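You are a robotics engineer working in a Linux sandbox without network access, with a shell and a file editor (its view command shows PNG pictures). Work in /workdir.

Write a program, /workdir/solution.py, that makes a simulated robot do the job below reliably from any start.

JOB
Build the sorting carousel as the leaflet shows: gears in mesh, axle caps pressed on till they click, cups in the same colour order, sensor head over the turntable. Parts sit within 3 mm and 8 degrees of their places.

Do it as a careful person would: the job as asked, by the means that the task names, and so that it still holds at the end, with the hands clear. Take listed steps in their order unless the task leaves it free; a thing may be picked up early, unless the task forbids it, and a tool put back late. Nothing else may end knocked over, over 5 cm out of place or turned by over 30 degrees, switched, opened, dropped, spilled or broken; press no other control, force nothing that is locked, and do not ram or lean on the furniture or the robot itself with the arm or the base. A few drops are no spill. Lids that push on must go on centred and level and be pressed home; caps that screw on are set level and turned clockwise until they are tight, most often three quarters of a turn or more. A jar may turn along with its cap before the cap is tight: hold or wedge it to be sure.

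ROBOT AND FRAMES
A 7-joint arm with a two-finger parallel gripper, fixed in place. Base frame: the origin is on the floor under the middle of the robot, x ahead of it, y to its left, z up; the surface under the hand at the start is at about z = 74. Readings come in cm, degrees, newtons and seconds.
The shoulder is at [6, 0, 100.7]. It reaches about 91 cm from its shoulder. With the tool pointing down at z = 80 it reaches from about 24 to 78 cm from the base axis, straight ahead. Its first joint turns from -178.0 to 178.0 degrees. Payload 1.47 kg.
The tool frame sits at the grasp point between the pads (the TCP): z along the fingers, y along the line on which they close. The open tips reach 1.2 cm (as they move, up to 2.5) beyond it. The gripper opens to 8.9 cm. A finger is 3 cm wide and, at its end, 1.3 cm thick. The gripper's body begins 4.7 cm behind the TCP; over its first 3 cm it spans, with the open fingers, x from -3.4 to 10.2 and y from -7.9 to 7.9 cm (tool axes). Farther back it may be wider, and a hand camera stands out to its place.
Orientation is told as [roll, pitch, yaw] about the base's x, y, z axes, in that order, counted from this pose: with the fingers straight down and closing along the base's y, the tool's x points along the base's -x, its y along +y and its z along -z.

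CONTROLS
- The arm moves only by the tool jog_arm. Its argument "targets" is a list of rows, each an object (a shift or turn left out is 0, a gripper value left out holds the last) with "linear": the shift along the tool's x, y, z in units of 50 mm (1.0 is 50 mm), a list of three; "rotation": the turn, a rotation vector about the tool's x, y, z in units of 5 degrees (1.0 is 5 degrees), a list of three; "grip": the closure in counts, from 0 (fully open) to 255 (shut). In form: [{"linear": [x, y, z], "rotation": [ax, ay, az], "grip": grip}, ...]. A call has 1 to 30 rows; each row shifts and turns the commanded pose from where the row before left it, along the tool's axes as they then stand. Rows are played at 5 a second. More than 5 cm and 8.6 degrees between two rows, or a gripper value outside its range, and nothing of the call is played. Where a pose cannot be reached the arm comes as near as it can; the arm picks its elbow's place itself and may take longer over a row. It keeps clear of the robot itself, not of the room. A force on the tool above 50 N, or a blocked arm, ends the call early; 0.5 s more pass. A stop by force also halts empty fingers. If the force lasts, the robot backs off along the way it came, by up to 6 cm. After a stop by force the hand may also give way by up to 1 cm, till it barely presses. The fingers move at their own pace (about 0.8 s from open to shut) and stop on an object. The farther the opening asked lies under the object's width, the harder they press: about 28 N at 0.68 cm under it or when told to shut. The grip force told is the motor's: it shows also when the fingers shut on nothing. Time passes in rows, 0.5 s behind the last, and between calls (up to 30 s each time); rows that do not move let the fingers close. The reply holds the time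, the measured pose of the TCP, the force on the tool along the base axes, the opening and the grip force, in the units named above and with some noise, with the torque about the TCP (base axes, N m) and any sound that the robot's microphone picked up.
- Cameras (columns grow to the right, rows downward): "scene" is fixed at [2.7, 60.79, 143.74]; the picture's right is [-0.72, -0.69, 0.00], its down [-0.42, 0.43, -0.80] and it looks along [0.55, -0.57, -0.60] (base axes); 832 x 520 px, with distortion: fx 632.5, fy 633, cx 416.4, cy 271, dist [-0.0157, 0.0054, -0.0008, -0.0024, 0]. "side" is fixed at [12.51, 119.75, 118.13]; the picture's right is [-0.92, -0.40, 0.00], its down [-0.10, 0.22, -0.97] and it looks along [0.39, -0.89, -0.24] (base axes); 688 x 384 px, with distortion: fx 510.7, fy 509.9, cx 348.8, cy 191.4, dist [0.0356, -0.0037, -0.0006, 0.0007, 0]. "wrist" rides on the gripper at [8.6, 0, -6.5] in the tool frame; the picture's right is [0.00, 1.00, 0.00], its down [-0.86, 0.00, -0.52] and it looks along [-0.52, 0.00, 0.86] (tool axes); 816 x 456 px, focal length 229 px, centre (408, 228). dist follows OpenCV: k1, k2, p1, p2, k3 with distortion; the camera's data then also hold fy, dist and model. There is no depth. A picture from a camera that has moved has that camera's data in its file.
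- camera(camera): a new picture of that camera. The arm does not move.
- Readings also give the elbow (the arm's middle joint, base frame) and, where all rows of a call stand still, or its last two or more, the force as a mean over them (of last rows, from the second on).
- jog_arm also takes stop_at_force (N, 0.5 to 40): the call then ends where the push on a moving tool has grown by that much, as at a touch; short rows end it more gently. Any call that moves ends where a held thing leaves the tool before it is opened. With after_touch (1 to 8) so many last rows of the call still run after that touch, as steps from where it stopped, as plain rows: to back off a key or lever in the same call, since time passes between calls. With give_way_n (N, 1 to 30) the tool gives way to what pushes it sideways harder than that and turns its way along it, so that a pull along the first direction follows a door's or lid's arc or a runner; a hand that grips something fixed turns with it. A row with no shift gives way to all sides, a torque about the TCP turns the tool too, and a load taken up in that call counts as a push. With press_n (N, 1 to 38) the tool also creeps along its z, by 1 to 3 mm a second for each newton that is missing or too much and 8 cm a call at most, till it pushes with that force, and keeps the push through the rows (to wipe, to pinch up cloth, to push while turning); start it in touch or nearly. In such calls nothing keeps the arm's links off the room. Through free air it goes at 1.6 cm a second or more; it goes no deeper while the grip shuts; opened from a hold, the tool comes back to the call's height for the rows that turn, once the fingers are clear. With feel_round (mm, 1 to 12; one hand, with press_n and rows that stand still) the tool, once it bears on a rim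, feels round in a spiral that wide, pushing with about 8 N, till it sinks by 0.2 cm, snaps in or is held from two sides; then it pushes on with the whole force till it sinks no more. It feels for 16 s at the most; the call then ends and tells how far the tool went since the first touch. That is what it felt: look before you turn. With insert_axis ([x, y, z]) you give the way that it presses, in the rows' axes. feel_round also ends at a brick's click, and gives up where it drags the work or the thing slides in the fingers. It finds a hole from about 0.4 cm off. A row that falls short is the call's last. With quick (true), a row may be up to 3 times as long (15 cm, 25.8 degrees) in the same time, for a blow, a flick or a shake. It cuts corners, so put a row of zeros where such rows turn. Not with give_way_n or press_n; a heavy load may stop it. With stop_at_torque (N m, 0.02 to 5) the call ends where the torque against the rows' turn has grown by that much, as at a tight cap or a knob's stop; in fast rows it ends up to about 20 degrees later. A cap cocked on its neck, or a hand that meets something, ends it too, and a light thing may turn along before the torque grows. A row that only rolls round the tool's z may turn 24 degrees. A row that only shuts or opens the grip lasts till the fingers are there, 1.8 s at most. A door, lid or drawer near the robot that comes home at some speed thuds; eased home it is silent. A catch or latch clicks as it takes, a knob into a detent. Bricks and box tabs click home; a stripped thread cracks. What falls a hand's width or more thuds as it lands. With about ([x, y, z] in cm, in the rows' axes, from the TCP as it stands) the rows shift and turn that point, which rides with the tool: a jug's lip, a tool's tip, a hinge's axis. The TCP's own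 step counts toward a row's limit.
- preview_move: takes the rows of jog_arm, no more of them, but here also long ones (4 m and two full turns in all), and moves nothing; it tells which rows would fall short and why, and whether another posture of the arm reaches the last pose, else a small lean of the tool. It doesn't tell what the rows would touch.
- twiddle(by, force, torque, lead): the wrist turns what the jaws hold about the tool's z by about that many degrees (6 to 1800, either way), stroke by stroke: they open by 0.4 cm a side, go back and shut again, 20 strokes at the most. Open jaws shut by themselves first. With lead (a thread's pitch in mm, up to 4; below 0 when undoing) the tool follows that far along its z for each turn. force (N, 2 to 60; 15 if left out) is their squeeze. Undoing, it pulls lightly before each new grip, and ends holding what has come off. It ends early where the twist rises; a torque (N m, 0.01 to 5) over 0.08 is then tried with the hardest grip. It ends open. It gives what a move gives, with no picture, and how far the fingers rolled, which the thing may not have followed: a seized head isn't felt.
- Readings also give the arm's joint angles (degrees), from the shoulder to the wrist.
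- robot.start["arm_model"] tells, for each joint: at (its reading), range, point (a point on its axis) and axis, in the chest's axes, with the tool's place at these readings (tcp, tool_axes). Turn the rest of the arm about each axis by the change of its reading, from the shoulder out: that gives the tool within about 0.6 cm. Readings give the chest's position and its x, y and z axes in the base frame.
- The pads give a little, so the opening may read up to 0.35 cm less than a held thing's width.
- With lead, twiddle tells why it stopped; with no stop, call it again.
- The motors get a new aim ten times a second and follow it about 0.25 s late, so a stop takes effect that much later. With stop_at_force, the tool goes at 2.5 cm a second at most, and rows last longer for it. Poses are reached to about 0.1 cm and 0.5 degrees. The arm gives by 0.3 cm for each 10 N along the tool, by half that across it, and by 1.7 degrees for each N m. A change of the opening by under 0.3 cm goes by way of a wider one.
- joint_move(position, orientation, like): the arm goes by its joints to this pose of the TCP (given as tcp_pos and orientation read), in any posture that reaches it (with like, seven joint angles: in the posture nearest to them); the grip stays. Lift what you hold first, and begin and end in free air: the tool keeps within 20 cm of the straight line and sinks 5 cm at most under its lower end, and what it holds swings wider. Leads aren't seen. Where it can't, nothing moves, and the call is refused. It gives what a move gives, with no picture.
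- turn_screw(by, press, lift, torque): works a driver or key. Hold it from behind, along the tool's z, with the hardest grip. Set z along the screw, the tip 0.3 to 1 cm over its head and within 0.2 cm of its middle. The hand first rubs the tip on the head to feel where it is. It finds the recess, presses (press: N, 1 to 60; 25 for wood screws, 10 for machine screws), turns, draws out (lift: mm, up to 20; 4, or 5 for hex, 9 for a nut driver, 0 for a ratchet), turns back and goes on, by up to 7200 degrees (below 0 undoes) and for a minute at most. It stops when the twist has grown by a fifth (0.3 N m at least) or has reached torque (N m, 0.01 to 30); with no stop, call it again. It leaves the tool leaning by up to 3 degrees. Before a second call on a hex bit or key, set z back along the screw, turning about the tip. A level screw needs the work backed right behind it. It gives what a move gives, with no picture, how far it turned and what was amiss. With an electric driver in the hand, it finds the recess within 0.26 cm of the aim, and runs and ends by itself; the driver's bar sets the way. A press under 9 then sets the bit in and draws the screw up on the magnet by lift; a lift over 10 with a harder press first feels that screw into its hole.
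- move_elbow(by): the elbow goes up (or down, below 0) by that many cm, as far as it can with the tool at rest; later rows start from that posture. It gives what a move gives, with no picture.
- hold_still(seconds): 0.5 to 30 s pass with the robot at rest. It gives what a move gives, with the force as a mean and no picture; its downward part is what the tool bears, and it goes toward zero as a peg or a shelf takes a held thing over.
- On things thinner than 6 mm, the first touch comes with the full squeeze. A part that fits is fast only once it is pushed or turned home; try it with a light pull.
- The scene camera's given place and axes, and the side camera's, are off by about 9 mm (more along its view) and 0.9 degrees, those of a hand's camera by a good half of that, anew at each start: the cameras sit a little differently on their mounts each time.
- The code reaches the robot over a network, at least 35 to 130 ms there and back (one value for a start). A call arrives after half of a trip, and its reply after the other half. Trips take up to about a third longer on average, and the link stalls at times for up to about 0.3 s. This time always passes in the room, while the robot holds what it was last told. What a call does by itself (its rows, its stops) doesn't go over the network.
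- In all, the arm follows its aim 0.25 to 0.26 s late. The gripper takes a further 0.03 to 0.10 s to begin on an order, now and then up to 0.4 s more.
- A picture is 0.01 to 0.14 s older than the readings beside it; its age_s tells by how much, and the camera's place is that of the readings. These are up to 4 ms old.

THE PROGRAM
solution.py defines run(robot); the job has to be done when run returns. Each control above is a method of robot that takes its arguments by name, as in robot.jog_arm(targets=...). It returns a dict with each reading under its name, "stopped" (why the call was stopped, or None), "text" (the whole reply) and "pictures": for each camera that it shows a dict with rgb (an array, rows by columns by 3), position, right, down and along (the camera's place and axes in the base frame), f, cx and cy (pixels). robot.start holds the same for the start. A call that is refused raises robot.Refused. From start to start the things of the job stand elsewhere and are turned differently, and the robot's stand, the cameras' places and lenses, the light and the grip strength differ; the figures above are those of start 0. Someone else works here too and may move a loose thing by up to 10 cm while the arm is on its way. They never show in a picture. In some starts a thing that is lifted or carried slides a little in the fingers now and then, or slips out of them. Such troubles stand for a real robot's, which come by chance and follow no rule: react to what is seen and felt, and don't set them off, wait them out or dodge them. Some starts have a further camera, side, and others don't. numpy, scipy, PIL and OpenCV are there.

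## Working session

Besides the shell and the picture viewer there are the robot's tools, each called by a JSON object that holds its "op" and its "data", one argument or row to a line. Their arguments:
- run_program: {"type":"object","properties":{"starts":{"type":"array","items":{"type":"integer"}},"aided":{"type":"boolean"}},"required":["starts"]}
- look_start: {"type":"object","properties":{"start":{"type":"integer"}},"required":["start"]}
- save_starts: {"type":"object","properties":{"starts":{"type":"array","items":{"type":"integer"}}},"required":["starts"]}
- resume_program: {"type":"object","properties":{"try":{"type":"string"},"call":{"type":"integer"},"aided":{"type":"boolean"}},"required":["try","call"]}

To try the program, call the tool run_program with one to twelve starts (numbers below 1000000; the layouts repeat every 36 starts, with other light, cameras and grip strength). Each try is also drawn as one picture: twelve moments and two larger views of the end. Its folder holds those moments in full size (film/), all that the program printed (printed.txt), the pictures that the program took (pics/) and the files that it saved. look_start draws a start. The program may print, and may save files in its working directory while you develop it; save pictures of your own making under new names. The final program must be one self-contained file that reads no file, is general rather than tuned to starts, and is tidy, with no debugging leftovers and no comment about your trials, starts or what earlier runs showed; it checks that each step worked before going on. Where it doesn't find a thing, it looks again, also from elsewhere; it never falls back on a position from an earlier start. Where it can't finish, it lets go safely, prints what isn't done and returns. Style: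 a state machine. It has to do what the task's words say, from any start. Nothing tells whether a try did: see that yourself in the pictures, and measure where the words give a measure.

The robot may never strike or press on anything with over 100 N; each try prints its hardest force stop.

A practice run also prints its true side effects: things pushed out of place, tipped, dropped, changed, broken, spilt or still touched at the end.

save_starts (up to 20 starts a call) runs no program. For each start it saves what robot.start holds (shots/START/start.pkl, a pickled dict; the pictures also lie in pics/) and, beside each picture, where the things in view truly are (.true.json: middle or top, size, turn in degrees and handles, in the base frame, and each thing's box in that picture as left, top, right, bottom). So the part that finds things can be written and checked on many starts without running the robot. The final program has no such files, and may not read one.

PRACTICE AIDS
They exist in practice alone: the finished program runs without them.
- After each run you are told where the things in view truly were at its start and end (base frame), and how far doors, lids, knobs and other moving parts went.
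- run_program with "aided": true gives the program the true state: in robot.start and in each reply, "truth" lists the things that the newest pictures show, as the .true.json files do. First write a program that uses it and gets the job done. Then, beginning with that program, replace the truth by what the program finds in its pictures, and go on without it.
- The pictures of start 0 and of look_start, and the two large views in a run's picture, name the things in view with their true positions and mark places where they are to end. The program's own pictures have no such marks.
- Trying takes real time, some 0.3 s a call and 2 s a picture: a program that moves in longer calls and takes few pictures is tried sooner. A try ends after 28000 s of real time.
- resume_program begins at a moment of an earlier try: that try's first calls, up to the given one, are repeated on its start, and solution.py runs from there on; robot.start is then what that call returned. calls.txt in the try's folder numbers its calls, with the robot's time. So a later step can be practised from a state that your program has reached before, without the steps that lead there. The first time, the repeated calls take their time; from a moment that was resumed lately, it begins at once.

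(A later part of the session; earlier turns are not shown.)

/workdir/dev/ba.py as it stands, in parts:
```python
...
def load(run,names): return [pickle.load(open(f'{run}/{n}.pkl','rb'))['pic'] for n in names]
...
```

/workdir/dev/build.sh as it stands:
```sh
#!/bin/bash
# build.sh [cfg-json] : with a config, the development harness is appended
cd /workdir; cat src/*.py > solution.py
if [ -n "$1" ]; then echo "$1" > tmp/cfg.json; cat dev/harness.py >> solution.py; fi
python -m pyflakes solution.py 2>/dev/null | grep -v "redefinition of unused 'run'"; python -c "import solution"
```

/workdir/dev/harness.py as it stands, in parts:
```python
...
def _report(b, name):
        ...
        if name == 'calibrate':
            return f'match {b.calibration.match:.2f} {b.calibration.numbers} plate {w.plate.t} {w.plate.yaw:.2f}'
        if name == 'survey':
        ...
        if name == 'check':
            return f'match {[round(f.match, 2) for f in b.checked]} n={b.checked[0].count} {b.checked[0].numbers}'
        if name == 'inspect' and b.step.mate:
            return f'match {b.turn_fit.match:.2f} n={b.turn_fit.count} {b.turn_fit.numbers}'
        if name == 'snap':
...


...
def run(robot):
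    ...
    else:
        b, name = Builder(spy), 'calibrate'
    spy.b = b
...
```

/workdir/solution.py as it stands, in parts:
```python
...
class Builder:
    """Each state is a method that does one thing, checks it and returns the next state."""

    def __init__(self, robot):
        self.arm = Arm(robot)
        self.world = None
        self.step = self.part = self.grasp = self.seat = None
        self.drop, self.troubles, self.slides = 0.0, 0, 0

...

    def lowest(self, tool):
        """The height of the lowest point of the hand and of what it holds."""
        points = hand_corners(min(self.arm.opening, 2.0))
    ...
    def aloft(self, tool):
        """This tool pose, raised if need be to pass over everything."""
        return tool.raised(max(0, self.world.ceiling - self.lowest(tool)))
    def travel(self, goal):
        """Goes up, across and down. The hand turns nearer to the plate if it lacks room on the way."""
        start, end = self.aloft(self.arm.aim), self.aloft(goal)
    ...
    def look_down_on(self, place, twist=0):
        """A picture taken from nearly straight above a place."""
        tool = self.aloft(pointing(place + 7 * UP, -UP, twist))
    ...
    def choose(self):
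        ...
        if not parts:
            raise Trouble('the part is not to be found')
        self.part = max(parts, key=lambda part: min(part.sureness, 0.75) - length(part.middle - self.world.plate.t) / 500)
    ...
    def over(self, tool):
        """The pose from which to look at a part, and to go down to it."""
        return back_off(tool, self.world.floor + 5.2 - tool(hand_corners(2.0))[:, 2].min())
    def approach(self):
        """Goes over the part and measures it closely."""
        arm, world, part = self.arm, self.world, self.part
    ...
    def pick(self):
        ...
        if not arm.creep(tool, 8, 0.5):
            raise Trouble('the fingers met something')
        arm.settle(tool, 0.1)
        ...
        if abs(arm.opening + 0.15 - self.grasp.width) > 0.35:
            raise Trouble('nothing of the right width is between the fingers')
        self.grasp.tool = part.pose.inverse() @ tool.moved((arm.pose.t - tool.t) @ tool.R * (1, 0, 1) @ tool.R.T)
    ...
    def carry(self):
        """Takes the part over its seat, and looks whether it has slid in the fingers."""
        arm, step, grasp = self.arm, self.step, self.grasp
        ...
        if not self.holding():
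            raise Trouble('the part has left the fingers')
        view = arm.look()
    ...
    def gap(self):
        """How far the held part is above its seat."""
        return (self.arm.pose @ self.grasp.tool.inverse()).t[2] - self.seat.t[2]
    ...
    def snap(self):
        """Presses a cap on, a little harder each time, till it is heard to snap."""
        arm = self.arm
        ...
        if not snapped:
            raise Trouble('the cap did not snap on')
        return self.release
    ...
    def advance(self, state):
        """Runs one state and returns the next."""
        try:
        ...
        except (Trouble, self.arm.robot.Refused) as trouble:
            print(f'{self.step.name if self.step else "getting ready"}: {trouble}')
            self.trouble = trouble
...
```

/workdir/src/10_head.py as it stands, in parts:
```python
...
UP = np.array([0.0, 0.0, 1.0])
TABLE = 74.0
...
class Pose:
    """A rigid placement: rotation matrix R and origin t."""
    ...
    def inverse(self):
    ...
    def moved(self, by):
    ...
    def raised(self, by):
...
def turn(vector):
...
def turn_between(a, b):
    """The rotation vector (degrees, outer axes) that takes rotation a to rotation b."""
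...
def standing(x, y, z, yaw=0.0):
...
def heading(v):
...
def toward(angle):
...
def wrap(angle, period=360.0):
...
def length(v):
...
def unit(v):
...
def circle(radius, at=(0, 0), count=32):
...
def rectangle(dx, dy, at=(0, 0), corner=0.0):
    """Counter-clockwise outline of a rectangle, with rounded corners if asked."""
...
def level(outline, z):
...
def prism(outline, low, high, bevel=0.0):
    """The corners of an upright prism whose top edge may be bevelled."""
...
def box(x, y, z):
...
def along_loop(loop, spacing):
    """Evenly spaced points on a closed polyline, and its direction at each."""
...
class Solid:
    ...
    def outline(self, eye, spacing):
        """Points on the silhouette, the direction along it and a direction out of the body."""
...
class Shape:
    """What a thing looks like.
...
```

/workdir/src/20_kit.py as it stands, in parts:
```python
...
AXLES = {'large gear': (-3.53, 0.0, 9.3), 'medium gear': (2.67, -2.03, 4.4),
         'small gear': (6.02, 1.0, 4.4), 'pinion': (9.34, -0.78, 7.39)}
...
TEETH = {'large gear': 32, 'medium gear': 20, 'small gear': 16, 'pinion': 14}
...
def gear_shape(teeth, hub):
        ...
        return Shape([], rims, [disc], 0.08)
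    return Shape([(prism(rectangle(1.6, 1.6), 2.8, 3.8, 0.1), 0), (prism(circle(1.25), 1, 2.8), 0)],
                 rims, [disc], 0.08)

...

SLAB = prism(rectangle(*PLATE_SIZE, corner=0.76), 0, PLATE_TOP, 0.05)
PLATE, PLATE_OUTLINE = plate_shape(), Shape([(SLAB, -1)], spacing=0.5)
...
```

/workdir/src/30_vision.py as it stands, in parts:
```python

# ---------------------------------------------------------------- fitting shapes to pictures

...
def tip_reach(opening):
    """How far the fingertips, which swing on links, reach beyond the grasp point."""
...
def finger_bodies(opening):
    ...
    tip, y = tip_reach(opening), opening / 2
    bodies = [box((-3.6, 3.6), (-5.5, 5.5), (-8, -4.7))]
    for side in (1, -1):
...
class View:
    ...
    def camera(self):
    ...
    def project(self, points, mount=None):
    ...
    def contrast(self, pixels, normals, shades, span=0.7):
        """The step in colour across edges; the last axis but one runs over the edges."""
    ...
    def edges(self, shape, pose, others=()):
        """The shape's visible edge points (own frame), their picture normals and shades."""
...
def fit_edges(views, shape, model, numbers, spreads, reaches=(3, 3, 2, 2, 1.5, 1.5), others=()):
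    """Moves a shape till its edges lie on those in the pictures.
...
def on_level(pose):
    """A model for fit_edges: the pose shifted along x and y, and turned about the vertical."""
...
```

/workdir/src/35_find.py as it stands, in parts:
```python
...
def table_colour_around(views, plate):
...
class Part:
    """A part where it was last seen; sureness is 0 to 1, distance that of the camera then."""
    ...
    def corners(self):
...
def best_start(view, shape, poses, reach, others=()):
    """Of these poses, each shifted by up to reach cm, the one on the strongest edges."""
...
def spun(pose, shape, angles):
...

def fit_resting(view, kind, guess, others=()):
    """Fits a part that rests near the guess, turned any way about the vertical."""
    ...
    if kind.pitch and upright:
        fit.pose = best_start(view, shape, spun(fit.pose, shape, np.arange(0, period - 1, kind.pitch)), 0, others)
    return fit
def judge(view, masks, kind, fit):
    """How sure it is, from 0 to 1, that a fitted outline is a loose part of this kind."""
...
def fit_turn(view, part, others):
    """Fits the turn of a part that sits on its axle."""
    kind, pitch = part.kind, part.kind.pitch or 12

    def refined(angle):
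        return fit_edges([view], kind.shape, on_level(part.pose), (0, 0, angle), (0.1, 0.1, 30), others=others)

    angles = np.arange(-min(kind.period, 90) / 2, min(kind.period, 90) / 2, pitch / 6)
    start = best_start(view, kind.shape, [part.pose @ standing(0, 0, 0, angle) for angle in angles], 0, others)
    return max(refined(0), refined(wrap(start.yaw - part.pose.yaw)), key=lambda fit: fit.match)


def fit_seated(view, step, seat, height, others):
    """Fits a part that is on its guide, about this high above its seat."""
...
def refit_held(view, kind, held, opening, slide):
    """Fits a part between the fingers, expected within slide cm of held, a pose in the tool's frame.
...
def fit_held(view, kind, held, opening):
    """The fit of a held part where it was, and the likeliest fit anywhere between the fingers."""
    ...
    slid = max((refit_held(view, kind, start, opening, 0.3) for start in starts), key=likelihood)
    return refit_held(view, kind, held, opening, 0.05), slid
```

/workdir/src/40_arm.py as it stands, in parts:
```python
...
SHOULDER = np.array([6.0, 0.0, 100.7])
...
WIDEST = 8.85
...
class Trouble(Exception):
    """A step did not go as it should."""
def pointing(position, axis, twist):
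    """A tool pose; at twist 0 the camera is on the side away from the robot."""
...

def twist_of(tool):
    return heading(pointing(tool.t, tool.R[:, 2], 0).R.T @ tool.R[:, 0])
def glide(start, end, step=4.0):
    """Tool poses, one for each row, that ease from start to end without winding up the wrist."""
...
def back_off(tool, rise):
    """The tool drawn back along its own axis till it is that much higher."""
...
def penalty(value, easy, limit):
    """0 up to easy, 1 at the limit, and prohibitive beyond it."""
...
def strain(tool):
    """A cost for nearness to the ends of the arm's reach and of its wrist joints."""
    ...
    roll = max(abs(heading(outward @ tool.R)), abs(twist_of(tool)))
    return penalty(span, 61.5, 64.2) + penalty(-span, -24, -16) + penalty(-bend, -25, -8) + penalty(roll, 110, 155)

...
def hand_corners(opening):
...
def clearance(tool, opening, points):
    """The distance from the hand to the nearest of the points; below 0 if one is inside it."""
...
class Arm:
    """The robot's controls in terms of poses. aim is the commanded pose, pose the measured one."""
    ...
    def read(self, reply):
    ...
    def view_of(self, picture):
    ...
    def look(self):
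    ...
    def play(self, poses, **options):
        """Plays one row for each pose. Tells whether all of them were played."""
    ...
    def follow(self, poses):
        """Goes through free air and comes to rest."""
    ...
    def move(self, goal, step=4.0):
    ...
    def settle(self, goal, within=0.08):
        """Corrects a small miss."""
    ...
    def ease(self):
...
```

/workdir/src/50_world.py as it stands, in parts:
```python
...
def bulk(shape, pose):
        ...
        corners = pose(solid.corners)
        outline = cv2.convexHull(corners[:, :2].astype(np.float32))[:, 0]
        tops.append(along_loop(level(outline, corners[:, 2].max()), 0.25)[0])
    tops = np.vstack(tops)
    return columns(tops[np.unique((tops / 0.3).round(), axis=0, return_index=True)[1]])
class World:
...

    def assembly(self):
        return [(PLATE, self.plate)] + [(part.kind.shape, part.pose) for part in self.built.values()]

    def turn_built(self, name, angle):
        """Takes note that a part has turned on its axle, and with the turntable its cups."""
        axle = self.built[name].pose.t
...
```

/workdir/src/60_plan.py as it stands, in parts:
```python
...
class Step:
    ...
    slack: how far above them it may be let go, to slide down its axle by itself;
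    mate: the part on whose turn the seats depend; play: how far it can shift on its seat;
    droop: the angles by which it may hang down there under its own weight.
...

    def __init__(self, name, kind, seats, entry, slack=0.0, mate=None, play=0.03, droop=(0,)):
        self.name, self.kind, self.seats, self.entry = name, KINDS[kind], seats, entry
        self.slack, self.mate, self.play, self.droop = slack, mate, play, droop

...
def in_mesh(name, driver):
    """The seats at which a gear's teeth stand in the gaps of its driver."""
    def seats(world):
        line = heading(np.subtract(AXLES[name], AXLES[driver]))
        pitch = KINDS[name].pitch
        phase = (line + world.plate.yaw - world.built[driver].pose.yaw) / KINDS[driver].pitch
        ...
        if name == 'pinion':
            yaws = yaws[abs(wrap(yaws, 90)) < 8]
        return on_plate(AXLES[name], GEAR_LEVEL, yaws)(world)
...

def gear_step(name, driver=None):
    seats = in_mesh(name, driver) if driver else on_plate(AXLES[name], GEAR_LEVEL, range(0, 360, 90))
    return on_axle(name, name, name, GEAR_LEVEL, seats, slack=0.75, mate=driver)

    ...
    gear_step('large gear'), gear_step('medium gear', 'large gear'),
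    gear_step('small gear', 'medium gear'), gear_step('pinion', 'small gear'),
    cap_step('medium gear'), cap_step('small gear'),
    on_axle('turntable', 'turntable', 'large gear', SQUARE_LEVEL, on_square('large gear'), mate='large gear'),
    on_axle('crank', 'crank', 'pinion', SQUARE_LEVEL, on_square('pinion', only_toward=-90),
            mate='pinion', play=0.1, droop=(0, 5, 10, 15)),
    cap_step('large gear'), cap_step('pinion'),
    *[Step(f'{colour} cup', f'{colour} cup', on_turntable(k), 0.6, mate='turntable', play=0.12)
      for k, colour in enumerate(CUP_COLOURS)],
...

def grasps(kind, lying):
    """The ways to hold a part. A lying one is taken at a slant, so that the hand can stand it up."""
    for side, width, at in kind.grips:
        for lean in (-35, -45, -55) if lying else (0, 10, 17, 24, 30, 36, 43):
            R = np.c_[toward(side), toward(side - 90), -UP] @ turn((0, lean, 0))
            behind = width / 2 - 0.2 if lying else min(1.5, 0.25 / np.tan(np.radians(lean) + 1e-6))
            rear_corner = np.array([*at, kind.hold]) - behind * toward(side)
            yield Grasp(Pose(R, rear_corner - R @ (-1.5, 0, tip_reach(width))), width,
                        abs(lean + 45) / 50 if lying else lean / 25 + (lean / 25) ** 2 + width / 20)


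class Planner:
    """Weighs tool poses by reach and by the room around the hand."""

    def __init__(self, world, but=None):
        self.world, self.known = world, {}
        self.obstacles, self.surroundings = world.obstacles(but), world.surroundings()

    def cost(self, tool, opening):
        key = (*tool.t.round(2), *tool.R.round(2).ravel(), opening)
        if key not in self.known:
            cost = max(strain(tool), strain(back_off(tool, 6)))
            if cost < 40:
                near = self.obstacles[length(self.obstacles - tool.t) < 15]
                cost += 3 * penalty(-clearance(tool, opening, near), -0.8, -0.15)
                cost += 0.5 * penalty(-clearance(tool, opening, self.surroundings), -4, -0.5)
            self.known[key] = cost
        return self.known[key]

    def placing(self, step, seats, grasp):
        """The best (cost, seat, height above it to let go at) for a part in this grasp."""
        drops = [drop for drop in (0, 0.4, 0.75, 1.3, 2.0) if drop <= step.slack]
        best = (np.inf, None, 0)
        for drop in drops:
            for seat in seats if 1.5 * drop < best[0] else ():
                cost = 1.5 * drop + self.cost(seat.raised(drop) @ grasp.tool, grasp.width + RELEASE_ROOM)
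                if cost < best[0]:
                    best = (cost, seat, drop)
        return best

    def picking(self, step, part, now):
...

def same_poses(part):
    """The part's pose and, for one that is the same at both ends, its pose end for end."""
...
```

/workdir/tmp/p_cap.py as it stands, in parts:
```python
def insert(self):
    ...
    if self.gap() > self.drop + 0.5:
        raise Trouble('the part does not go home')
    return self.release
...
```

View /workdir/tmp/a.png

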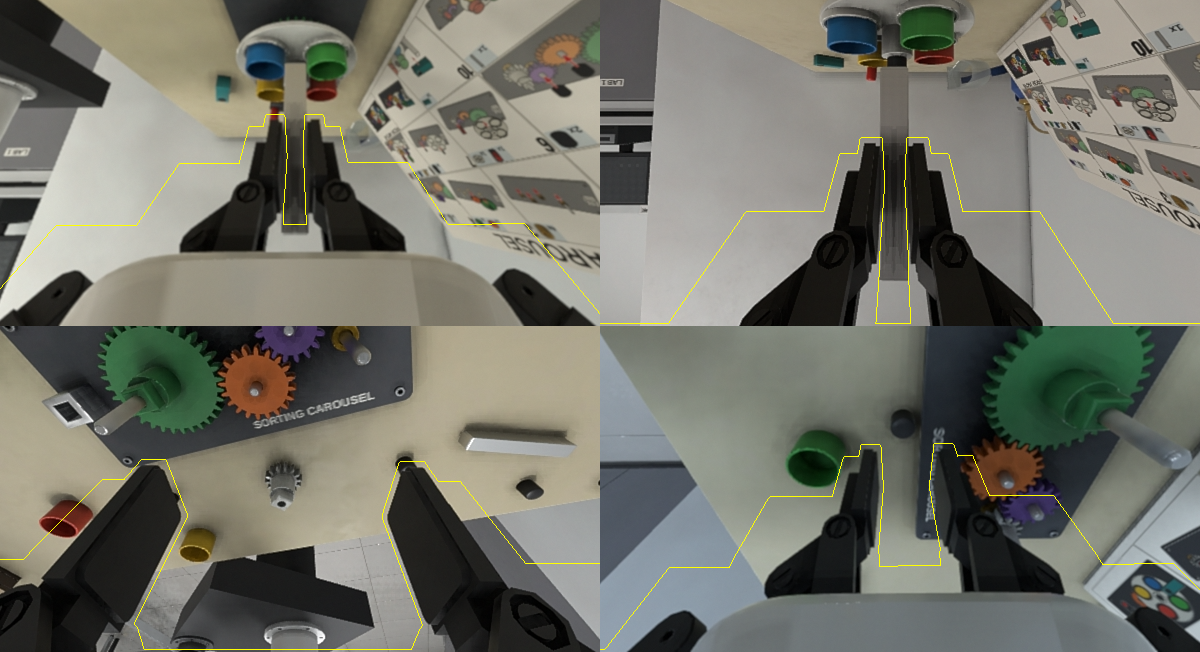

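```bash
cd /workdir; cp -r src tmp/src_014; python - <<'E'
import re
def sub(f,a,b):
    s=open(f'src/{f}').read(); assert s.count(a)==1,(f,a,s.count(a)); open(f'src/{f}','w').write(s.replace(a,b))

sub('30_vision.py',"box((-3.6, 3.6), (-5.5, 5.5), (-8, -4.7))","box((-3.5, 3.5), (-5.5, 5.5), (-8, -5.1))")
sub('20_kit.py',"""    return Shape([(prism(rectangle(1.6, 1.6), 2.8, 3.8, 0.1), 0), (prism(circle(1.25), 1, 2.8), 0)],
                 rims, [disc], 0.08)""","""    return Shape([(SQUARE_BLOCK, 0), (prism(circle(1.25), 1, 2.8), 0)], rims, [disc], 0.08)""")
sub('20_kit.py',"SLAB = prism(","""SQUARE_BLOCK = prism(rectangle(1.6, 1.6), 2.8, 3.8, 0.1)
SQUARE = Shape([(SQUARE_BLOCK, 0)], [(level(rectangle(side, side), z), 0) for side, z in ((1.6, 3.7), (1.4, 3.8))],
               spacing=0.05)
SLAB = prism(""")
sub('35_find.py',"def fit_resting(view","""def turned_to_square(view, kind, pose, others):
    \"\"\"A gear's pose, turned by whole teeth so that the square on its hub fits the picture best.\"\"\"
    shifts = 0.7 * np.array(list(itertools.product(range(-2, 3), repeat=2)))[:, None]

    def score(pose):
        own, normals, shades = view.edges(SQUARE, pose, others)
        if len(own) < 10:
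            return -1
        pixels = view.project(pose(own)) + shifts
        across, along = (view.contrast(pixels, way[None], shades) for way in (normals, normals[:, ::-1] * (1, -1)))
        return ((across - along) / (across + along + 4)).mean(1).max()

    return max(spun(pose, kind.shape, np.arange(0, kind.period - 1, kind.pitch)), key=score)


def fit_resting(view""")
sub('35_find.py',"fit.pose = best_start(view, shape, spun(fit.pose, shape, np.arange(0, period - 1, kind.pitch)), 0, others)","fit.pose = turned_to_square(view, kind, fit.pose, others)")
sub('35_find.py',"""    kind, pitch = part.kind, part.kind.pitch or 12

    def refined(angle):
        return fit_edges([view], kind.shape, on_level(part.pose), (0, 0, angle), (0.1, 0.1, 30), others=others)

    angles = np.arange(-min(kind.period, 90) / 2, min(kind.period, 90) / 2, pitch / 6)
    start = best_start(view, kind.shape, [part.pose @ standing(0, 0, 0, angle) for angle in angles], 0, others)
    return max(refined(0), refined(wrap(start.yaw - part.pose.yaw)), key=lambda fit: fit.match)
""","""    kind, period = part.kind, part.kind.pitch or part.kind.period
    turned = spun(part.pose, kind.shape, np.arange(-period / 2, period / 2, 2))
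    fit = max((fit_edges([view], kind.shape, on_level(start), np.zeros(3), (0.1, 0.1, 30), others=others)
               for start in (part.pose, best_start(view, kind.shape, turned, 0, others))), key=lambda fit: fit.match)
    if kind.pitch:
        fit.pose = turned_to_square(view, kind, fit.pose, others)
    return fit
""")
sub('35_find.py',"return refit_held(view, kind, held, opening, 0.05), slid","return refit_held(view, kind, held, opening, 0.08), slid")

sub('50_world.py',"""        outline = cv2.convexHull(corners[:, :2].astype(np.float32))[:, 0]
        tops.append(along_loop(level(outline, corners[:, 2].max()), 0.25)[0])
""","""        outline = level(cv2.convexHull(corners[:, :2].astype(np.float32))[:, 0], corners[:, 2].max())
        middle = outline.mean(0)
        for share in np.arange(1, 0, -1 / length(outline - middle).max()):
            tops.append(along_loop(middle + share * (outline - middle), 0.25 if share == 1 else 1.0)[0])
""")

sub('60_plan.py',"""    mate: the part on whose turn the seats depend; play: how far it can shift on its seat;""","""    mates: the parts on whose turn the seats depend; play: how far it can shift on its seat;""")
sub('60_plan.py',"slack=0.0, mate=None, play","slack=0.0, mates=(), play")
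sub('60_plan.py',"self.slack, self.mate, self.play, self.droop = slack, mate, play, droop","self.slack, self.mates, self.play, self.droop = slack, mates, play, droop")
sub('60_plan.py','''    """The seats at which a gear's teeth stand in the gaps of its driver."""''','''    """The seats at which a gear's teeth stand in the gaps of its driver.

    The pinion's square is to stand square to the plate when the large gear's does.
    """''')
sub('60_plan.py',"yaws = yaws[abs(wrap(yaws, 90)) < 8]","""off_square = wrap(world.built['large gear'].pose.yaw - world.plate.yaw, 90)
            yaws = yaws[abs(wrap(yaws + off_square * TEETH['large gear'] / TEETH[name], 90)) < 7]""")
sub('60_plan.py',"""def gear_step(name, driver=None):
    seats = in_mesh(name, driver) if driver else on_plate(AXLES[name], GEAR_LEVEL, range(0, 360, 90))
    return on_axle(name, name, name, GEAR_LEVEL, seats, slack=0.75, mate=driver)""","""def gear_step(name, *mates):
    seats = in_mesh(name, mates[0]) if mates else on_plate(AXLES[name], GEAR_LEVEL, range(0, 360, 90))
    return on_axle(name, name, name, GEAR_LEVEL, seats, slack=0.75, mates=mates)""")
sub('60_plan.py',"gear_step('pinion', 'small gear')","gear_step('pinion', 'small gear', 'large gear')")
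sub('60_plan.py',"mate='large gear'","mates=['large gear']")
sub('60_plan.py',"mate='pinion'","mates=['pinion']")
sub('60_plan.py',"mate='turntable'","mates=['turntable']")
s=open('src/60_plan.py').read()
s=s[:s.index("def grasps(kind, lying):")]+'''def grasps(kind, lying):
    """The ways to hold a part. A lying one is taken at a slant, so that the hand can stand it up.

    The pads' lower corners are behind the part's middle, by less the more the hand leans.
    """
    for side, width, at in kind.grips:
        if lying:
            ways = [(lean, width / 2 - 0.2, abs(lean + 45) / 50) for lean in (-35, -45, -55)]
        else:
            ways = [(0, 1.5, 0), (0, 0.85, 0.4), (0, 2.15, 0.4)]
            ways += [(lean, 0.25 / np.tan(np.radians(lean)), lean / 25 + (lean / 25) ** 2)
                     for lean in (10, 17, 24, 30, 36, 43)]
        for lean, behind, cost in ways:
            R = np.c_[toward(side), toward(side - 90), -UP] @ turn((0, lean, 0))
            corner = np.array([*at, kind.hold]) - behind * toward(side)
            yield Grasp(Pose(R, corner - R @ (-1.5, 0, tip_reach(width))), width, cost + width / 20)


class Planner:
    """Weighs tool poses by reach and by the room around the hand. From HOPELESS on, a pose won't do."""

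    HOPELESS = 10

    def __init__(self, world, but=None):
        self.world, self.known = world, {}
        self.obstacles, self.surroundings = world.obstacles(but), world.surroundings()

    def cost(self, tool, opening):
        key = (*tool.t.round(2), *tool.R.round(2).ravel(), opening)
        if key not in self.known:
            cost = max(strain(tool), strain(tool.raised(5)))
            if cost < 40:
                near = self.obstacles[length(self.obstacles - tool.t) < 15]
                cost += 3 * penalty(-clearance(tool, opening, near), -0.8, -0.15)
                cost += 0.5 * penalty(-clearance(tool, opening, self.surroundings), -4, -0.5)
            self.known[key] = cost
        return self.known[key]

    def placing(self, step, seats, grasp):
        """The best (cost, seat, height above it to let go at) for a part in this grasp."""
        drops = [drop for drop in (0, 0.4, 0.75, 1.3, 2.0) if drop <= step.slack]
        best = (np.inf, None, 0)
        for drop in drops:
            for seat in seats if 1.5 * drop < best[0] else ():
                cost = 1.5 * drop + self.cost(seat.raised(drop) @ grasp.tool, grasp.width + RELEASE_ROOM)
                if cost < best[0]:
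                    best = (cost, seat, drop)
        return best

    def picking(self, step, part, now, failed):
        """The best (cost, pose of the part, grasp) for taking a part to its seat, unlike the tool poses that failed."""
        lying = abs(part.pose.R[2, 2]) < 0.7
        options = []
        for pose, grasp in itertools.product(same_poses(part), grasps(part.kind, lying)):
            tool = pose @ grasp.tool
            if abs(tool.R[2, 1]) < 0.1 and tool.R[2, 2] < -0.3:
                cost = grasp.cost + abs(twist_of(tool) - twist_of(now)) / 400
                cost += 2 * sum(length(tool.t - old.t) < 2 and abs(tool.R[:, 1] @ old.R[:, 1]) > 0.85 for old in failed)
                options.append((cost + self.cost(tool, grasp.width + PICK_ROOM), pose, grasp))
        best, seats = (np.inf, None, None), step.seats(self.world)
        for cost, pose, grasp in sorted(options, key=lambda option: option[0]):
            if cost < best[0]:
                cost += 0.3 * self.cost(back_off(pose @ grasp.tool, 5), grasp.width + PICK_ROOM)
                cost += self.placing(step, seats, grasp)[0]
                if cost < best[0]:
                    best = (cost, pose, grasp)
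        return best


'''+s[s.index("def same_poses"):]
open('src/60_plan.py','w').write(s)
E
cat > src/70_job.py <<'E'


# ---------------------------------------------------------------- the job, as a state machine

SURVEY = ((0, -24, 20), (-28, -22, 20), (-28, -2, 30), (0, -4, 30), (30, -2, 30), (30, -22, 20))
TROUBLES_PER_STEP = 8


class Builder:
    """Each state is a method that does one thing, checks it and returns the next state.

    find_plate > calibrate > survey, then for each step of the leaflet
    next_step > inspect > choose > approach > pick > carry > insert > (snap, align) > release > check,
    and at last finish. Any trouble leads to recover > (put_down) > search, or to give_up.
    """

    def __init__(self, robot):
        self.arm = Arm(robot)
        self.guess = self.world = None
        self.step = self.part = self.grasp = self.seat = None
        self.drop, self.troubles, self.looks, self.failed = 0.0, 0, 0, []

    # ------------------------------------------------------------ getting about

    def holding(self):
        return bool(self.grasp) and self.arm.grip == 255 and abs(self.arm.opening + 0.1 - self.grasp.width) < 0.5

    def expect_holding(self):
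        if not self.holding():
            raise Trouble('the part has left the fingers')

    def lowest(self, tool):
        """The height of the lowest point of the hand and of what it holds."""
        points = hand_corners(min(self.arm.opening, 2.0))
        if self.holding():
            points = np.vstack([points, self.grasp.tool.inverse()(self.step.kind.shape.corners)])
        return tool(points)[:, 2].min()

    def aloft(self, tool):
        """This tool pose, raised if need be to pass over everything."""
        return tool.raised(max(0, self.world.ceiling - self.lowest(tool)))

    def travel(self, goal):
        """Goes up, across and down. The hand turns nearer to the plate if it lacks room on the way."""
        start, end = self.aloft(self.arm.aim), self.aloft(goal)
        walls = self.world.surroundings()

        def room(poses):
            return min(clearance(pose, WIDEST / 2, walls) for pose in poses)

        across = glide(start, end)
        if room(across) < min(2.5, room([start, end]) - 0.3):
            middle = self.world.plate((0, -5, 0))
            vias = [pointing(np.r_[middle[:2], pose.t[2]], pose.R[:, 2], twist_of(pose)) for pose in (start, end)]
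            across = max(across, glide(start, vias[0]) + glide(*vias) + glide(vias[1], end), key=room)
        up = glide(self.arm.aim, start) if start.t[2] > self.arm.aim.t[2] + 0.05 else []
        down = glide(end, goal) if end.t[2] > goal.t[2] + 0.05 else []
        self.arm.follow(up + [self.aloft(pose) for pose in across] + down)

    def let_go(self):
        """Opens the fingers a little, rises straight up and opens them wide."""
        arm = self.arm
        if self.grasp and arm.grip == 255:
            arm.set_opening(self.grasp.width + RELEASE_ROOM)
        arm.move(self.aloft(arm.aim), 2.5)
        arm.set_opening(WIDEST)

    def look_down_on(self, place, twist=0):
        """A picture taken from nearly straight above a place."""
        tool = self.aloft(pointing(place + 7 * UP, -UP, twist))
        tool = tool.moved(-5 * tool.R[:, 0])
        self.arm.ask_opening(WIDEST)
        self.travel(tool if strain(tool) < 1 else viewpoint(place, 30, twist))
        return self.arm.look()

    def kinds_left(self):
        return list({step.kind: None for step in STEPS if step.name not in self.world.built})

    def candidates(self):
        return [part for part in self.world.loose if part.kind is self.step.kind]

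    # ------------------------------------------------------------ getting to know the place

    def find_plate(self):
        """Looks for the plate in the first picture, and failing that from other places."""
        arm = self.arm
        self.guess = None if self.troubles else find_plate(arm.view_of(arm.robot.start['pictures']['wrist']))
        arm.unwind()
        for direction in (0, 35, -35, 70, -70):
            if not self.guess:
                arm.move(viewpoint(SHOULDER + 45 * toward(direction + 7 * self.troubles), 35, height=30))
                self.guess = find_plate(arm.look())
        if not self.guess:
            raise Trouble('the plate is not to be found')
        return self.calibrate

    def calibrate(self):
        """Measures the plate, and how the camera sits on the hand, from five sides."""
        arm, views = self.arm, []
        place = self.guess.t - (3 + self.troubles) * toward(heading(self.guess.t - SHOULDER))
        for lean, twist, height in ((30, 0, 17), (0, 130, 15), (10, 60, 19), (10, -60, 19), (0, -130, 15)):
            arm.move(viewpoint(place, lean, twist, height))
            views.append(arm.look())
        fit, mount = self.calibration = calibrate(views, self.guess)
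        if fit.match < 0.6:
            raise Trouble('the pictures of the plate do not agree')
        arm.mount = mount
        self.world = World(fit.pose, table_colour_around(views, fit.pose))
        for view in views:
            self.world.note(view, ())
        return self.survey

    def survey(self):
        """Looks over the whole table."""
        for x, y, lean in SURVEY:
            self.arm.move(viewpoint(self.world.plate((x, y, 0)), lean))
            self.world.note(self.arm.look(), self.kinds_left())
        return self.next_step

    # ------------------------------------------------------------ one part

    def next_step(self):
        self.step = next((step for step in STEPS if step.name not in self.world.built), None)
        self.part, self.grasp, self.troubles, self.failed = None, None, 0, []
        return self.inspect if self.step else self.finish

    def inspect(self):
        """Measures the turn of the parts that the next one has to engage."""
        world, unseen = self.world, list(self.step.mates)
        self.turn_fits = []
        for twist in (0, 70, -70):
            view = unseen and self.look_down_on(world.built[unseen[0]].middle, twist)
            for name in tuple(unseen):
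                mate = world.built[name]
                fit = fit_turn(view, mate, world.assembly(but=mate))
                self.turn_fits.append((fit.match, wrap(fit.pose.yaw - mate.pose.yaw, min(mate.kind.period, 90))))
                if fit.match > 0.4:
                    world.turn_built(name, wrap(fit.pose.yaw - mate.pose.yaw, mate.kind.period))
                    unseen.remove(name)
        if unseen:
            raise Trouble(f'the {unseen[0]} is not to be seen in its place')
        return self.choose

    def choose(self):
        """Chooses a part that was seen clearly and lies near."""
        if not self.candidates():
            return self.search
        self.part = max(self.candidates(),
                        key=lambda part: min(part.sureness, 0.75) - length(part.middle - self.world.plate.t) / 500)
        self.looks = 0
        return self.approach

    def plan_pick(self):
        planner = Planner(self.world, self.part)
        self.cost, self.part.pose, self.grasp = planner.picking(self.step, self.part, self.arm.aim, self.failed)
        return self.part.pose @ self.grasp.tool

    def over(self, tool):
        """The pose from which to look at a part, and to go down to it."""
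        return back_off(tool, max(4, self.world.floor + 5.2 - tool(hand_corners(2.0))[:, 2].min()))

    def approach(self):
        """Goes over the part and measures it closely."""
        arm, world = self.arm, self.world
        arm.tidy_elbow()
        tool = self.plan_pick()
        arm.ask_opening(self.grasp.width + PICK_ROOM)
        self.travel(self.over(tool))
        view = arm.look()
        masks = world.note(view, self.kinds_left())
        part = min(self.candidates(), default=None, key=lambda part: length(part.middle - self.part.middle))
        if not part or length(part.middle - self.part.middle) > 3:
            return self.choose
        fit = fit_resting(view, part.kind, part.pose, world.assembly())
        self.part, part.pose, part.sureness = part, fit.pose, judge(view, masks, part.kind, fit)
        if part.sureness < 0.42:
            world.loose.remove(part)
            self.failed.append(tool)
            raise Trouble('the part is not clear to see')
        over, self.looks = self.over(self.plan_pick()), self.looks + 1
        elsewhere = length(over.t - arm.aim.t) > 1.5 or length(turn_between(over.R, arm.aim.R)) > 25
        if elsewhere and self.looks < 3:
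            return self.approach
        if elsewhere:
            self.travel(over)
        return self.pick

    def pick(self):
        """Goes down gently, shuts the fingers and checks the width of what they hold."""
        arm, part = self.arm, self.part
        tool = part.pose @ self.grasp.tool
        self.failed.append(tool)
        arm.ask_opening(self.grasp.width + PICK_ROOM)
        arm.move(back_off(tool, 3.9), 1.5)
        if not arm.creep(tool, 8, 0.5):
            raise Trouble('the fingers met something')
        arm.settle(tool, 0.1)
        arm.set_opening(0)
        if abs(arm.opening + 0.15 - self.grasp.width) > 0.35:
            raise Trouble('nothing of the right width is between the fingers')
        self.failed.pop()
        self.grasp.tool = part.pose.inverse() @ tool.moved((arm.pose.t - tool.t) @ tool.R * (1, 0, 1) @ tool.R.T)
        self.world.loose = [other for other in self.world.loose if other is not part]
        self.looks = 0
        return self.carry

    def carry(self):
        """Takes the part over its seat, and looks whether it has slid in the fingers."""
        arm, step, grasp = self.arm, self.step, self.grasp
        self.cost, self.seat, self.drop = Planner(self.world).placing(step, step.seats(self.world), grasp)
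        if self.looks and self.cost > Planner.HOPELESS:
            raise Trouble('the part has slid too far in the fingers')
        self.travel(self.aloft(self.seat @ grasp.tool))
        self.expect_holding()
        view = arm.look()
        still, slid = self.in_hand = fit_held(view, step.kind, grasp.tool.inverse(), arm.opening)
        before, now = view.tool @ grasp.tool.inverse(), slid.pose
        shift = now(step.kind.shape.middle) - before(step.kind.shape.middle)
        across, swing = length(np.cross(shift, unit(now.t - view.camera.t))), length(turn_between(before.R, now.R))
        if slid.match < max(still.match + 0.12, 0.45) or across < 0.15 and swing < 4 or self.looks == 3:
            return self.insert
        grasp.tool = now.inverse() @ view.tool
        self.looks += 1
        return self.carry

    def gap(self):
        """How far the held part is above its seat."""
        return (self.arm.pose @ self.grasp.tool.inverse()).t[2] - self.seat.t[2]

    def insert(self):
        """Lowers the part gently onto its seat, and feels for the way where it catches."""
        arm, step = self.arm, self.step
        tool = self.seat @ self.grasp.tool
        enough = self.drop + (0.35 if step.kind.name == 'cap' else 0.22)
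        arm.move(tool.raised(step.entry + 0.45), 1.5)
        arm.settle(tool.raised(step.entry + 0.45))
        arm.creep(tool.raised(self.drop - 0.2), 7)
        for _ in range(3):
            if self.gap() > enough and self.holding():
                arm.press(12, feel_round=4)
        self.expect_holding()
        if self.gap() > enough + 0.15 or length((arm.pose.t - tool.t)[:2]) > 0.6:
            raise Trouble('the part does not go home')
        return {'cap': self.snap, 'turntable': self.align}.get(step.kind.name, self.release)

    def snap(self):
        """Presses a cap on, a little harder each time, till it is heard to snap."""
        arm = self.arm
        for _ in range(12):
            if 'snap' not in arm.heard and arm.force[2] < 28 and self.gap() > -0.4 and self.holding():
                arm.play([arm.aim.raised(-0.1 * k) for k in (1, 2, 2)])
        snapped = 'snap' in arm.heard
        arm.ease()
        if not snapped:
            raise Trouble('the cap did not snap on')
        return self.release

    def align(self):
        """Turns the turntable, and the gears with it, to stand as in the leaflet."""
        angle = wrap(self.world.plate.yaw - self.seat.yaw, 90)
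        if abs(angle) > 1.5:
            self.arm.ease()
            self.arm.play([self.arm.aim.turned((0, 0, part), self.seat.t) for part in np.linspace(0, angle, 12)],
                          stop_at_torque=0.5)
            self.seat = self.seat @ standing(0, 0, 0, angle)
        return self.release

    def release(self):
        self.world.built[self.step.name] = Part(self.step.kind, self.seat)
        self.let_go()
        return self.check

    def check(self):
        """Looks, if need be from several sides, whether the part sits on its seat."""
        step, world = self.step, self.world
        placed = world.built[step.name]
        self.checked = []
        for twist in (None, 0, 70, -70):
            view = self.arm.look() if twist is None else self.look_down_on(placed.middle, twist)
            seated, *raised = [fit_seated(view, step, self.seat, height, world.assembly(but=placed))
                               for height in (0, 0.5, 1.0)]
            self.checked.append([seated, *raised])
            high = max(raised, key=lambda fit: fit.match)
            if high.match > max(seated.match + 0.25, 0.6) and high.numbers[2] + high.pose.t[2] > self.seat.t[2] + 0.4:
                break
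            if seated.match > 0.45 or step.kind.name == 'cap':
                placed.pose = self.seat @ standing(0, 0, 0, seated.numbers[5])
                return self.next_step
        del world.built[step.name]
        raise Trouble('the part is not to be seen on its seat')

    def finish(self):
        """Takes the hand well clear and looks over the carousel once more."""
        world = self.world
        self.travel(viewpoint(world.plate((0, -12, 0)), 25, height=20))
        view = self.arm.look()
        self.final = {step.name: fit_seated(view, step, world.built[step.name].pose, 0, world.assembly(but=world.built[step.name]))
                      for step in STEPS}
        print('The carousel is built.')

    # ------------------------------------------------------------ when something goes wrong

    def advance(self, state):
        """Runs one state and returns the next."""
        try:
            return state()
        except (Trouble, self.arm.robot.Refused) as trouble:
            print(f'{self.step.name if self.step else "getting ready"}: {trouble}')
            self.trouble = trouble
            self.troubles += 1
            return self.recover if self.troubles < TROUBLES_PER_STEP else self.give_up

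    def recover(self):
        """Frees the hand, and goes on from what is known."""
        if not self.world:
            return self.find_plate
        if self.holding():
            return self.put_down
        self.let_go()
        if not self.step:
            return self.finish if self.world.built else self.survey
        return self.check if self.step.name in self.world.built else self.search

    def put_down(self):
        """Sets the part back where it was taken, to take it anew."""
        tool = self.part.pose @ self.grasp.tool
        self.travel(self.aloft(tool))
        self.arm.move(tool.raised(4), 2.5)
        self.arm.creep(tool.raised(-0.1), 4, 0.5)
        self.let_go()
        return self.search

    def search(self):
        """Looks for the part below the hand, where it last lay, and then all over, each time from other places."""
        world, twist = self.world, 35 * ((self.troubles + 1) % 3 - 1)
        self.grasp = None
        for place in [self.arm.pose.t] + ([self.part.middle] if self.part else []):
            world.note(self.look_down_on(np.r_[place[:2], world.floor], twist), self.kinds_left())
            if any(length((part.middle - place)[:2]) < 15 for part in self.candidates()):
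                return self.inspect
        for x, y, lean in SURVEY:
            shift = 6 * toward(140 * self.troubles + 180)
            self.travel(viewpoint(world.plate((x, y, 0) + shift), lean, twist, 15))
            world.note(self.arm.look(), self.kinds_left())
            if self.candidates():
                return self.inspect
        raise Trouble('the part is not to be found')

    def give_up(self):
        """Sets down what is held, takes the hand clear and tells what is not done."""
        for action in (self.put_down,) * self.holding() + (self.let_go,) * bool(self.world):
            try:
                action()
            except (Trouble, self.arm.robot.Refused) as trouble:
                print(f'while giving up: {trouble}')
        built = self.world.built if self.world else ()
        print('Not done:', ', '.join(step.name for step in STEPS if step.name not in built) or 'the last look')


def run(robot):
    builder = Builder(robot)
    state = builder.find_plate
    while state:
        state = builder.advance(state)
E
python - <<'E'
def sub(f,a,b):
    s=open(f).read(); assert s.count(a)==1,(f,a,s.count(a)); open(f,'w').write(s.replace(a,b))
sub('src/70_job.py',"high.numbers[2] + high.pose.t[2] > self.seat.t[2] + 0.4","high.pose.t[2] > self.seat.t[2] + 0.4")
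sub('src/40_arm.py',"def twist_of(tool):",'''def viewpoint(place, lean, twist=0, height=19):
    """A tool pose over a place, or as near to it as is easy to reach, that leans away from the robot."""
    outward = toward(heading(place - SHOULDER))
    distance = np.clip((place - SHOULDER) @ outward, 32, 68)
    position = SHOULDER * (1, 1, 0) + distance * outward + (TABLE + height) * UP
    return pointing(position, unit(outward * np.tan(np.radians(lean)) - UP), twist)


def twist_of(tool):''')
sub('src/50_world.py',"""    def assembly(self):
        return [(PLATE, self.plate)] + [(part.kind.shape, part.pose) for part in self.built.values()]""","""    def assembly(self, but=None):
        return [(PLATE, self.plate)] + [(part.kind.shape, part.pose) for part in self.built.values() if part is not but]""")
h='dev/harness.py'
sub(h,"f'match {b.calibration.match:.2f} {b.calibration.numbers} plate","f'match {b.calibration[0].match:.2f} {b.calibration[0].numbers} plate")
sub(h,"return f'match {[round(f.match, 2) for f in b.checked]} n={b.checked[0].count} {b.checked[0].numbers}'","return f'match {[round(f.match, 2) for c in b.checked for f in c]} n={b.checked[-1][0].count} {b.checked[-1][0].numbers}'\n        if name == 'finish':\n            return '; '.join(f'{k} {f.match:.2f}/{f.count}' for k, f in b.final.items())")
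sub(h,"""b.step.mate:
            return f'match {b.turn_fit.match:.2f} n={b.turn_fit.count} {b.turn_fit.numbers}'""","""b.step.mates:
            return 'match ' + ','.join(f'{m:.2f}/{a:.1f}' for m, a in b.turn_fits)""")
sub(h,"Builder(spy), 'calibrate'","Builder(spy), 'find_plate'")
sub('dev/sum.sh',"""row+=' I'+g(r'match (\\S+)')+'/'+g(r' (\\S+) ?\\]$')""","""row+=' I'+g(r'match (\\S+)')""")
E
dev/build.sh '{}' && python - <<'E'
import sys,re,time; sys.path.insert(0,'/workdir/dev')
from viz import *
# replan logged picks with the new planner
for R in ('014_start1','014_start3','014_start6'):
    for l in open(f'runs/{R}/log.txt'):
        m=re.match(r'approach \[(.*)\] ->(\d+).*cost (\S+)',l)
        if not m or float(m[3])<1.4: continue
        b=state(f'runs/{R}/s{int(m[2]):03d}.pkl'); t=time.time()
        P=Planner(b.world,b.part); c,pose,g=P.picking(b.step,b.part,b.arm.aim,[]); tool=pose@g.tool
        pc,seat,drop=P.placing(b.step,b.step.seats(b.world),g)
        print(R,m[1],m[3],f'-> {c:.2f} grasp {g.cost:.2f} place {pc:.2f} drop {drop} clear {clearance(tool,g.width+PICK_ROOM,P.obstacles):.2f} {clearance(seat.raised(drop)@g.tool,g.width+RELEASE_ROOM,P.obstacles):.2f} lean {np.degrees(np.arccos(-tool.R[2,2]*.99999)):.0f} twist {twist_of(tool):.0f} {time.time()-t:.1f}s')
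E
```

```text
014_start1 bush for the large gear 2.68 -> 2.68 grasp 0.65 place 2.03 drop 1.3 clear 1.13 0.69 lean 10 twist -6 5.1s
014_start1 medium gear 2.28 -> 2.28 grasp 2.15 place 0.00 drop 0 clear 2.89 0.80 lean 24 twist 20 1.0s
014_start1 small gear 5.60 -> 5.64 grasp 2.86 place 1.32 drop 0.75 clear 3.50 0.64 lean 30 twist 19 1.3s
014_start1 cap for the medium gear 4.07 -> 9.40 grasp 4.77 place 1.39 drop 0 clear 0.17 0.36 lean 43 twist -27 1.8s
014_start1 cap for the medium gear 4.07 -> 17.73 grasp 2.73 place 1.35 drop 0 clear 0.20 0.36 lean 30 twist -12 2.2s
014_start1 cap for the medium gear 4.07 -> 17.69 grasp 2.73 place 1.35 drop 0 clear 0.20 0.36 lean 30 twist -12 2.1s
014_start1 cap for the medium gear 4.07 -> 17.67 grasp 2.73 place 1.35 drop 0 clear 0.21 0.36 lean 30 twist -12 2.0s
014_start1 cap for the medium gear 4.07 -> 21.38 grasp 0.49 place 1.37 drop 0 clear 0.21 0.36 lean 0 twist 168 1.7s
014_start3 bush for the large gear 3.41 -> 3.41 grasp 1.23 place 1.95 drop 1.3 clear 0.62 0.82 lean 17 twist -1 2.9s
014_start3 small gear 3.13 -> 2.83 grasp 0.62 place 2.15 drop 0 clear 3.08 0.25 lean 0 twist -23 2.2s
014_start3 cap for the medium gear 2.00 -> 1.90 grasp 0.49 place 1.37 drop 0 clear 0.77 0.36 lean 0 twist -28 1.1s
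014_start3 cap for the medium gear 1.46 -> 1.46 grasp 0.09 place 1.37 drop 0 clear 3.15 0.36 lean 0 twist 1 1.3s
014_start3 cap for the small gear 1.46 -> 1.46 grasp 0.09 place 1.37 drop 0 clear 2.48 0.36 lean 0 twist 87 1.3s
014_start6 bush for the large gear 2.67 -> 2.67 grasp 0.65 place 2.02 drop 1.3 clear 1.64 0.70 lean 10 twist 1 4.7s
014_start6 small gear 2.77 -> 2.78 grasp 0.78 place 1.97 drop 0 clear 5.27 0.27 lean 10 twist -70 3.4s
014_start6 cap for the medium gear 2.98 -> 2.24 grasp 0.49 place 1.37 drop 0 clear 0.78 0.36 lean 0 twist 2 2.3s
014_start6 cap for the small gear 1.46 -> 1.46 grasp 0.09 place 1.37 drop 0 clear 2.01 0.36 lean 0 twist 21 3.1s
014_start6 turntable 2.89 -> 2.89 grasp 2.78 place 0.00 drop 0 clear 9.17 0.92 lean 30 twist 3 1.0s
```

```bash
cd /workdir; python - <<'E'
import sys,re,time; sys.path.insert(0,'/workdir/dev')
from viz import *
s=pickle.load(open('shots/1/start.pkl','rb')); print([j['range'] for j in s['arm_model']['joints']])
b=state('runs/014_start1/s161.pkl'); W=b.world; P=Planner(W,b.part); print(W.plate.t,W.plate.yaw,W.plate.inverse()(b.part.middle),[(p.kind.name,W.plate.inverse()(p.middle)[:2].round(1)) for p in W.loose if length(p.middle-b.part.middle)<12])
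rows=[]
for g in grasps(b.part.kind,False):
    t=b.part.pose@g.tool; rows.append((round(clearance(t,g.width+PICK_ROOM,P.obstacles),2),round(strain(t),1),round(twist_of(t)),round(np.degrees(np.arccos(-t.R[2,2]*.99999))),round(g.cost,2),round(clearance(back_off(t,5),g.width+PICK_ROOM,P.obstacles),2)))
for r in sorted(rows,reverse=True)[:16]: print(r)
E
grep -h -o "j37 [^ ]* [^ ]*" runs/014_start*/log.txt | awk '{print $3}' | sort -n | sed -n '1p;$p'
```

```text
-130.9
142.7Traceback (most recent call last):
  File "<stdin>", line 3, in <module>
KeyError: 'joints'
```

```bash
cd /workdir; cat > tmp/t3.py <<'E'
import sys,re,time; sys.path.insert(0,'/workdir/dev')
from viz import *
s=pickle.load(open('shots/1/start.pkl','rb')); print(re.findall(r"'range': \[.*?\]",str(s['arm_model'])))
b=state('runs/014_start1/s161.pkl'); W=b.world; P=Planner(W,b.part); print(W.plate.t,W.plate.yaw,W.plate.inverse()(b.part.middle),[(p.kind.name,W.plate.inverse()(p.middle)[:2].round(1)) for p in W.loose if length(p.middle-b.part.middle)<12])
rows=[]
for g in grasps(b.part.kind,False):
    t=b.part.pose@g.tool; rows.append((round(clearance(t,g.width+PICK_ROOM,P.obstacles),2),round(strain(t),1),round(twist_of(t)),round(np.degrees(np.arccos(-t.R[2,2]*.99999))),round(g.cost,2),round(clearance(back_off(t,5),g.width+PICK_ROOM,P.obstacles),2)))
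for r in sorted(rows,reverse=True)[:16]: print(*r)
E
python tmp/t3.py
```

```text
["'range': [[-175.0, 175.0]"]
[ 66.001 -10.319  74.   ] -89.91575713810865 [ 0.195 -8.852  0.79 ] [('cap', array([ 0.2, -8.9])), ('green cup', array([  2.8, -15.4]))]
0.62 11.5 -12 43 4.77 2.9
0.53 12.9 168 0 0.49 3.82
0.45 13.1 -12 36 3.6 2.97
0.44 13.6 168 24 1.97 1.94
0.41 13.6 168 30 2.73 1.19
0.32 13.5 168 17 1.23 2.63
0.3 10.6 -12 30 2.73 3.18
0.17 0.2 -27 43 4.77 2.91
0.15 0.6 -12 24 1.97 3.43
0.14 12.3 3 43 4.77 2.9
0.08 0.3 -27 36 3.6 3.13
0.04 0.8 3 36 3.6 2.92
-0.01 0.3 -27 30 2.73 3.42
-0.03 0.0 -12 17 1.23 3.69
-0.05 0.1 3 30 2.73 3.0
-0.09 11.2 154 30 2.73 1.28
```

```bash
cd /workdir; python - <<'E'
def sub(f,a,b):
    s=open(f).read(); assert s.count(a)==1,(f,a,s.count(a)); open(f,'w').write(s.replace(a,b))
sub('src/60_plan.py',"ways = [(0, 1.5, 0), (0, 0.85, 0.4), (0, 2.15, 0.4)]","ways = [(0, 1.5 + off, off ** 2) for off in (0, -0.65, 0.65, -0.95, 0.95)]")
sub('src/40_arm.py',"return penalty(span, 61.5, 64.2) + penalty(-span, -24, -16) + penalty(-bend, -25, -8) + penalty(roll, 110, 155)","return penalty(span, 61.5, 64.2) + penalty(-span, -24, -16) + 2 * penalty(-bend, -25, 0) + penalty(roll, 110, 155)")
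sub('src/70_job.py','''        """Chooses a part that was seen clearly and lies near."""''','''        """Chooses a part that was seen clearly. Those next to the plate go first, while there is room."""''')
sub('src/70_job.py',"key=lambda part: min(part.sureness, 0.75) - length(part.middle - self.world.plate.t) / 500)","key=lambda part: min(part.sureness, 0.6) - self.world.off_plate(part.middle) / 200)")
E
dev/build.sh '{}'; python tmp/t3.py | head -9; python -c "
import pickle;s=pickle.load(open('/workdir/shots/1/start.pkl','rb'));print({k:(v if k!='point' and k!='axis' else '') for k,v in s['arm_model'].items()} if isinstance(s['arm_model'],dict) else s['arm_model'])" | cut -c1-1200; grep -h "joints allow" runs/014_start1/calls.txt | head -2; cat dev/test_start.py
```

```text
["'range': [[-175.0, 175.0]"]
[ 66.001 -10.319  74.   ] -89.91575713810865 [ 0.195 -8.852  0.79 ] [('cap', array([ 0.2, -8.9])), ('green cup', array([  2.8, -15.4]))]
0.83 12.9 168 0 0.99 3.64
0.62 11.4 -12 43 4.77 2.9
0.53 12.9 168 0 0.51 3.82
0.45 1.6 -12 36 3.6 2.97
0.44 13.6 168 24 1.97 1.94
0.41 13.6 168 30 2.73 1.19
0.32 13.5 168 17 1.23 2.63
{'at': [-51.15, -16.47, -1.36, 113.46, -0.39, 83.01, 127.59], 'range': [[-175.0, 175.0], [-116.0, 118.0], [-175.0, 175.0], [-3.0, 181.0], [-175.0, 175.0], [-95.0, 178.0], [-175.0, 175.0]], 'point': '', 'axis': '', 'slides': [False, False, False, False, False, False, False], 'tcp': [29.76, -31.27, 8.43], 'tool_axes': [[-1.0, 0.0, 0.0], [0.0, 1.0, 0.0], [0.0, 0.0, -1.0]]}
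import sys; sys.path.insert(0,'/workdir/dev')
from viz import *
import glob, json, time
NAMES={'brass bush':'bush','crank handle':'crank','square mast':'mast'}
ims=[]
for n in sorted(int(p.split('/')[-1]) for p in glob.glob('/workdir/shots/*')):
    d=pickle.load(open(f'/workdir/shots/{n}/start.pkl','rb'))
    v=mkview(d['pictures']['wrist'],GIVEN_MOUNT)
    T=json.load(open(glob.glob(f'/workdir/shots/{n}/pics/*wrist.true.json')[0]))['things']
    t=time.time(); P=find_plate(v); t1=time.time()-t
    if P is None: print(n,'NO PLATE'); continue
    tc=table_colour_around([v],P); masks=colour_masks(v,tc)
    inv=P.inverse()
    def wanted(p):
        q=inv(p); return abs(q[0])<55 and -35<q[1]<25
    t=time.time(); out=[]
    for k in KINDS.values():
        for p in find_parts(v,masks,k,TABLE,wanted):
            tt=[x for x in T if NAMES.get(x['name'],x['name'].replace(' sorting',''))==k.name]
            e=min([length(p.middle[:2]-x['centre'][:2]) for x in tt]+[99])
            out.append((k.name,round(float(p.sureness),2),e,inv(p.middle)[:2].round()))
    good=[o for o in out if o[2]<2]
    print(n,P.t.round(1),round(P.yaw),round(t1,1),round(time.time()-t,1),'good',len(good),'/',len([x for x in T if 'box' in x and v.shows(np.array([x['centre']]))[0]]),'min',min([(float(o[1]),o[0]) for o in good]+[(9,'')]),'caps',[o[1] for o in out if o[0]=='cap'],'false',[(o[0],o[1],o[3].tolist()) for o in out if o[2]>=2 and o[0]!='cap'])
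    px,seen=plan_view(v,P,np.arange(-70,70,.35),np.arange(-40,45,.35))
    im=v.sample(px).astype(np.uint8); im[v.mask_at(masks['table'],px)]//=np.array([2,1,2],np.uint8); im[~seen]=0
    im=np.ascontiguousarray(im.transpose(1,0,2)[::-1,:,::-1]); cv2.putText(im,str(n),(2,12),0,0.4,(0,0,255),1); ims.append(im)
grid(ims[:16],4)
```

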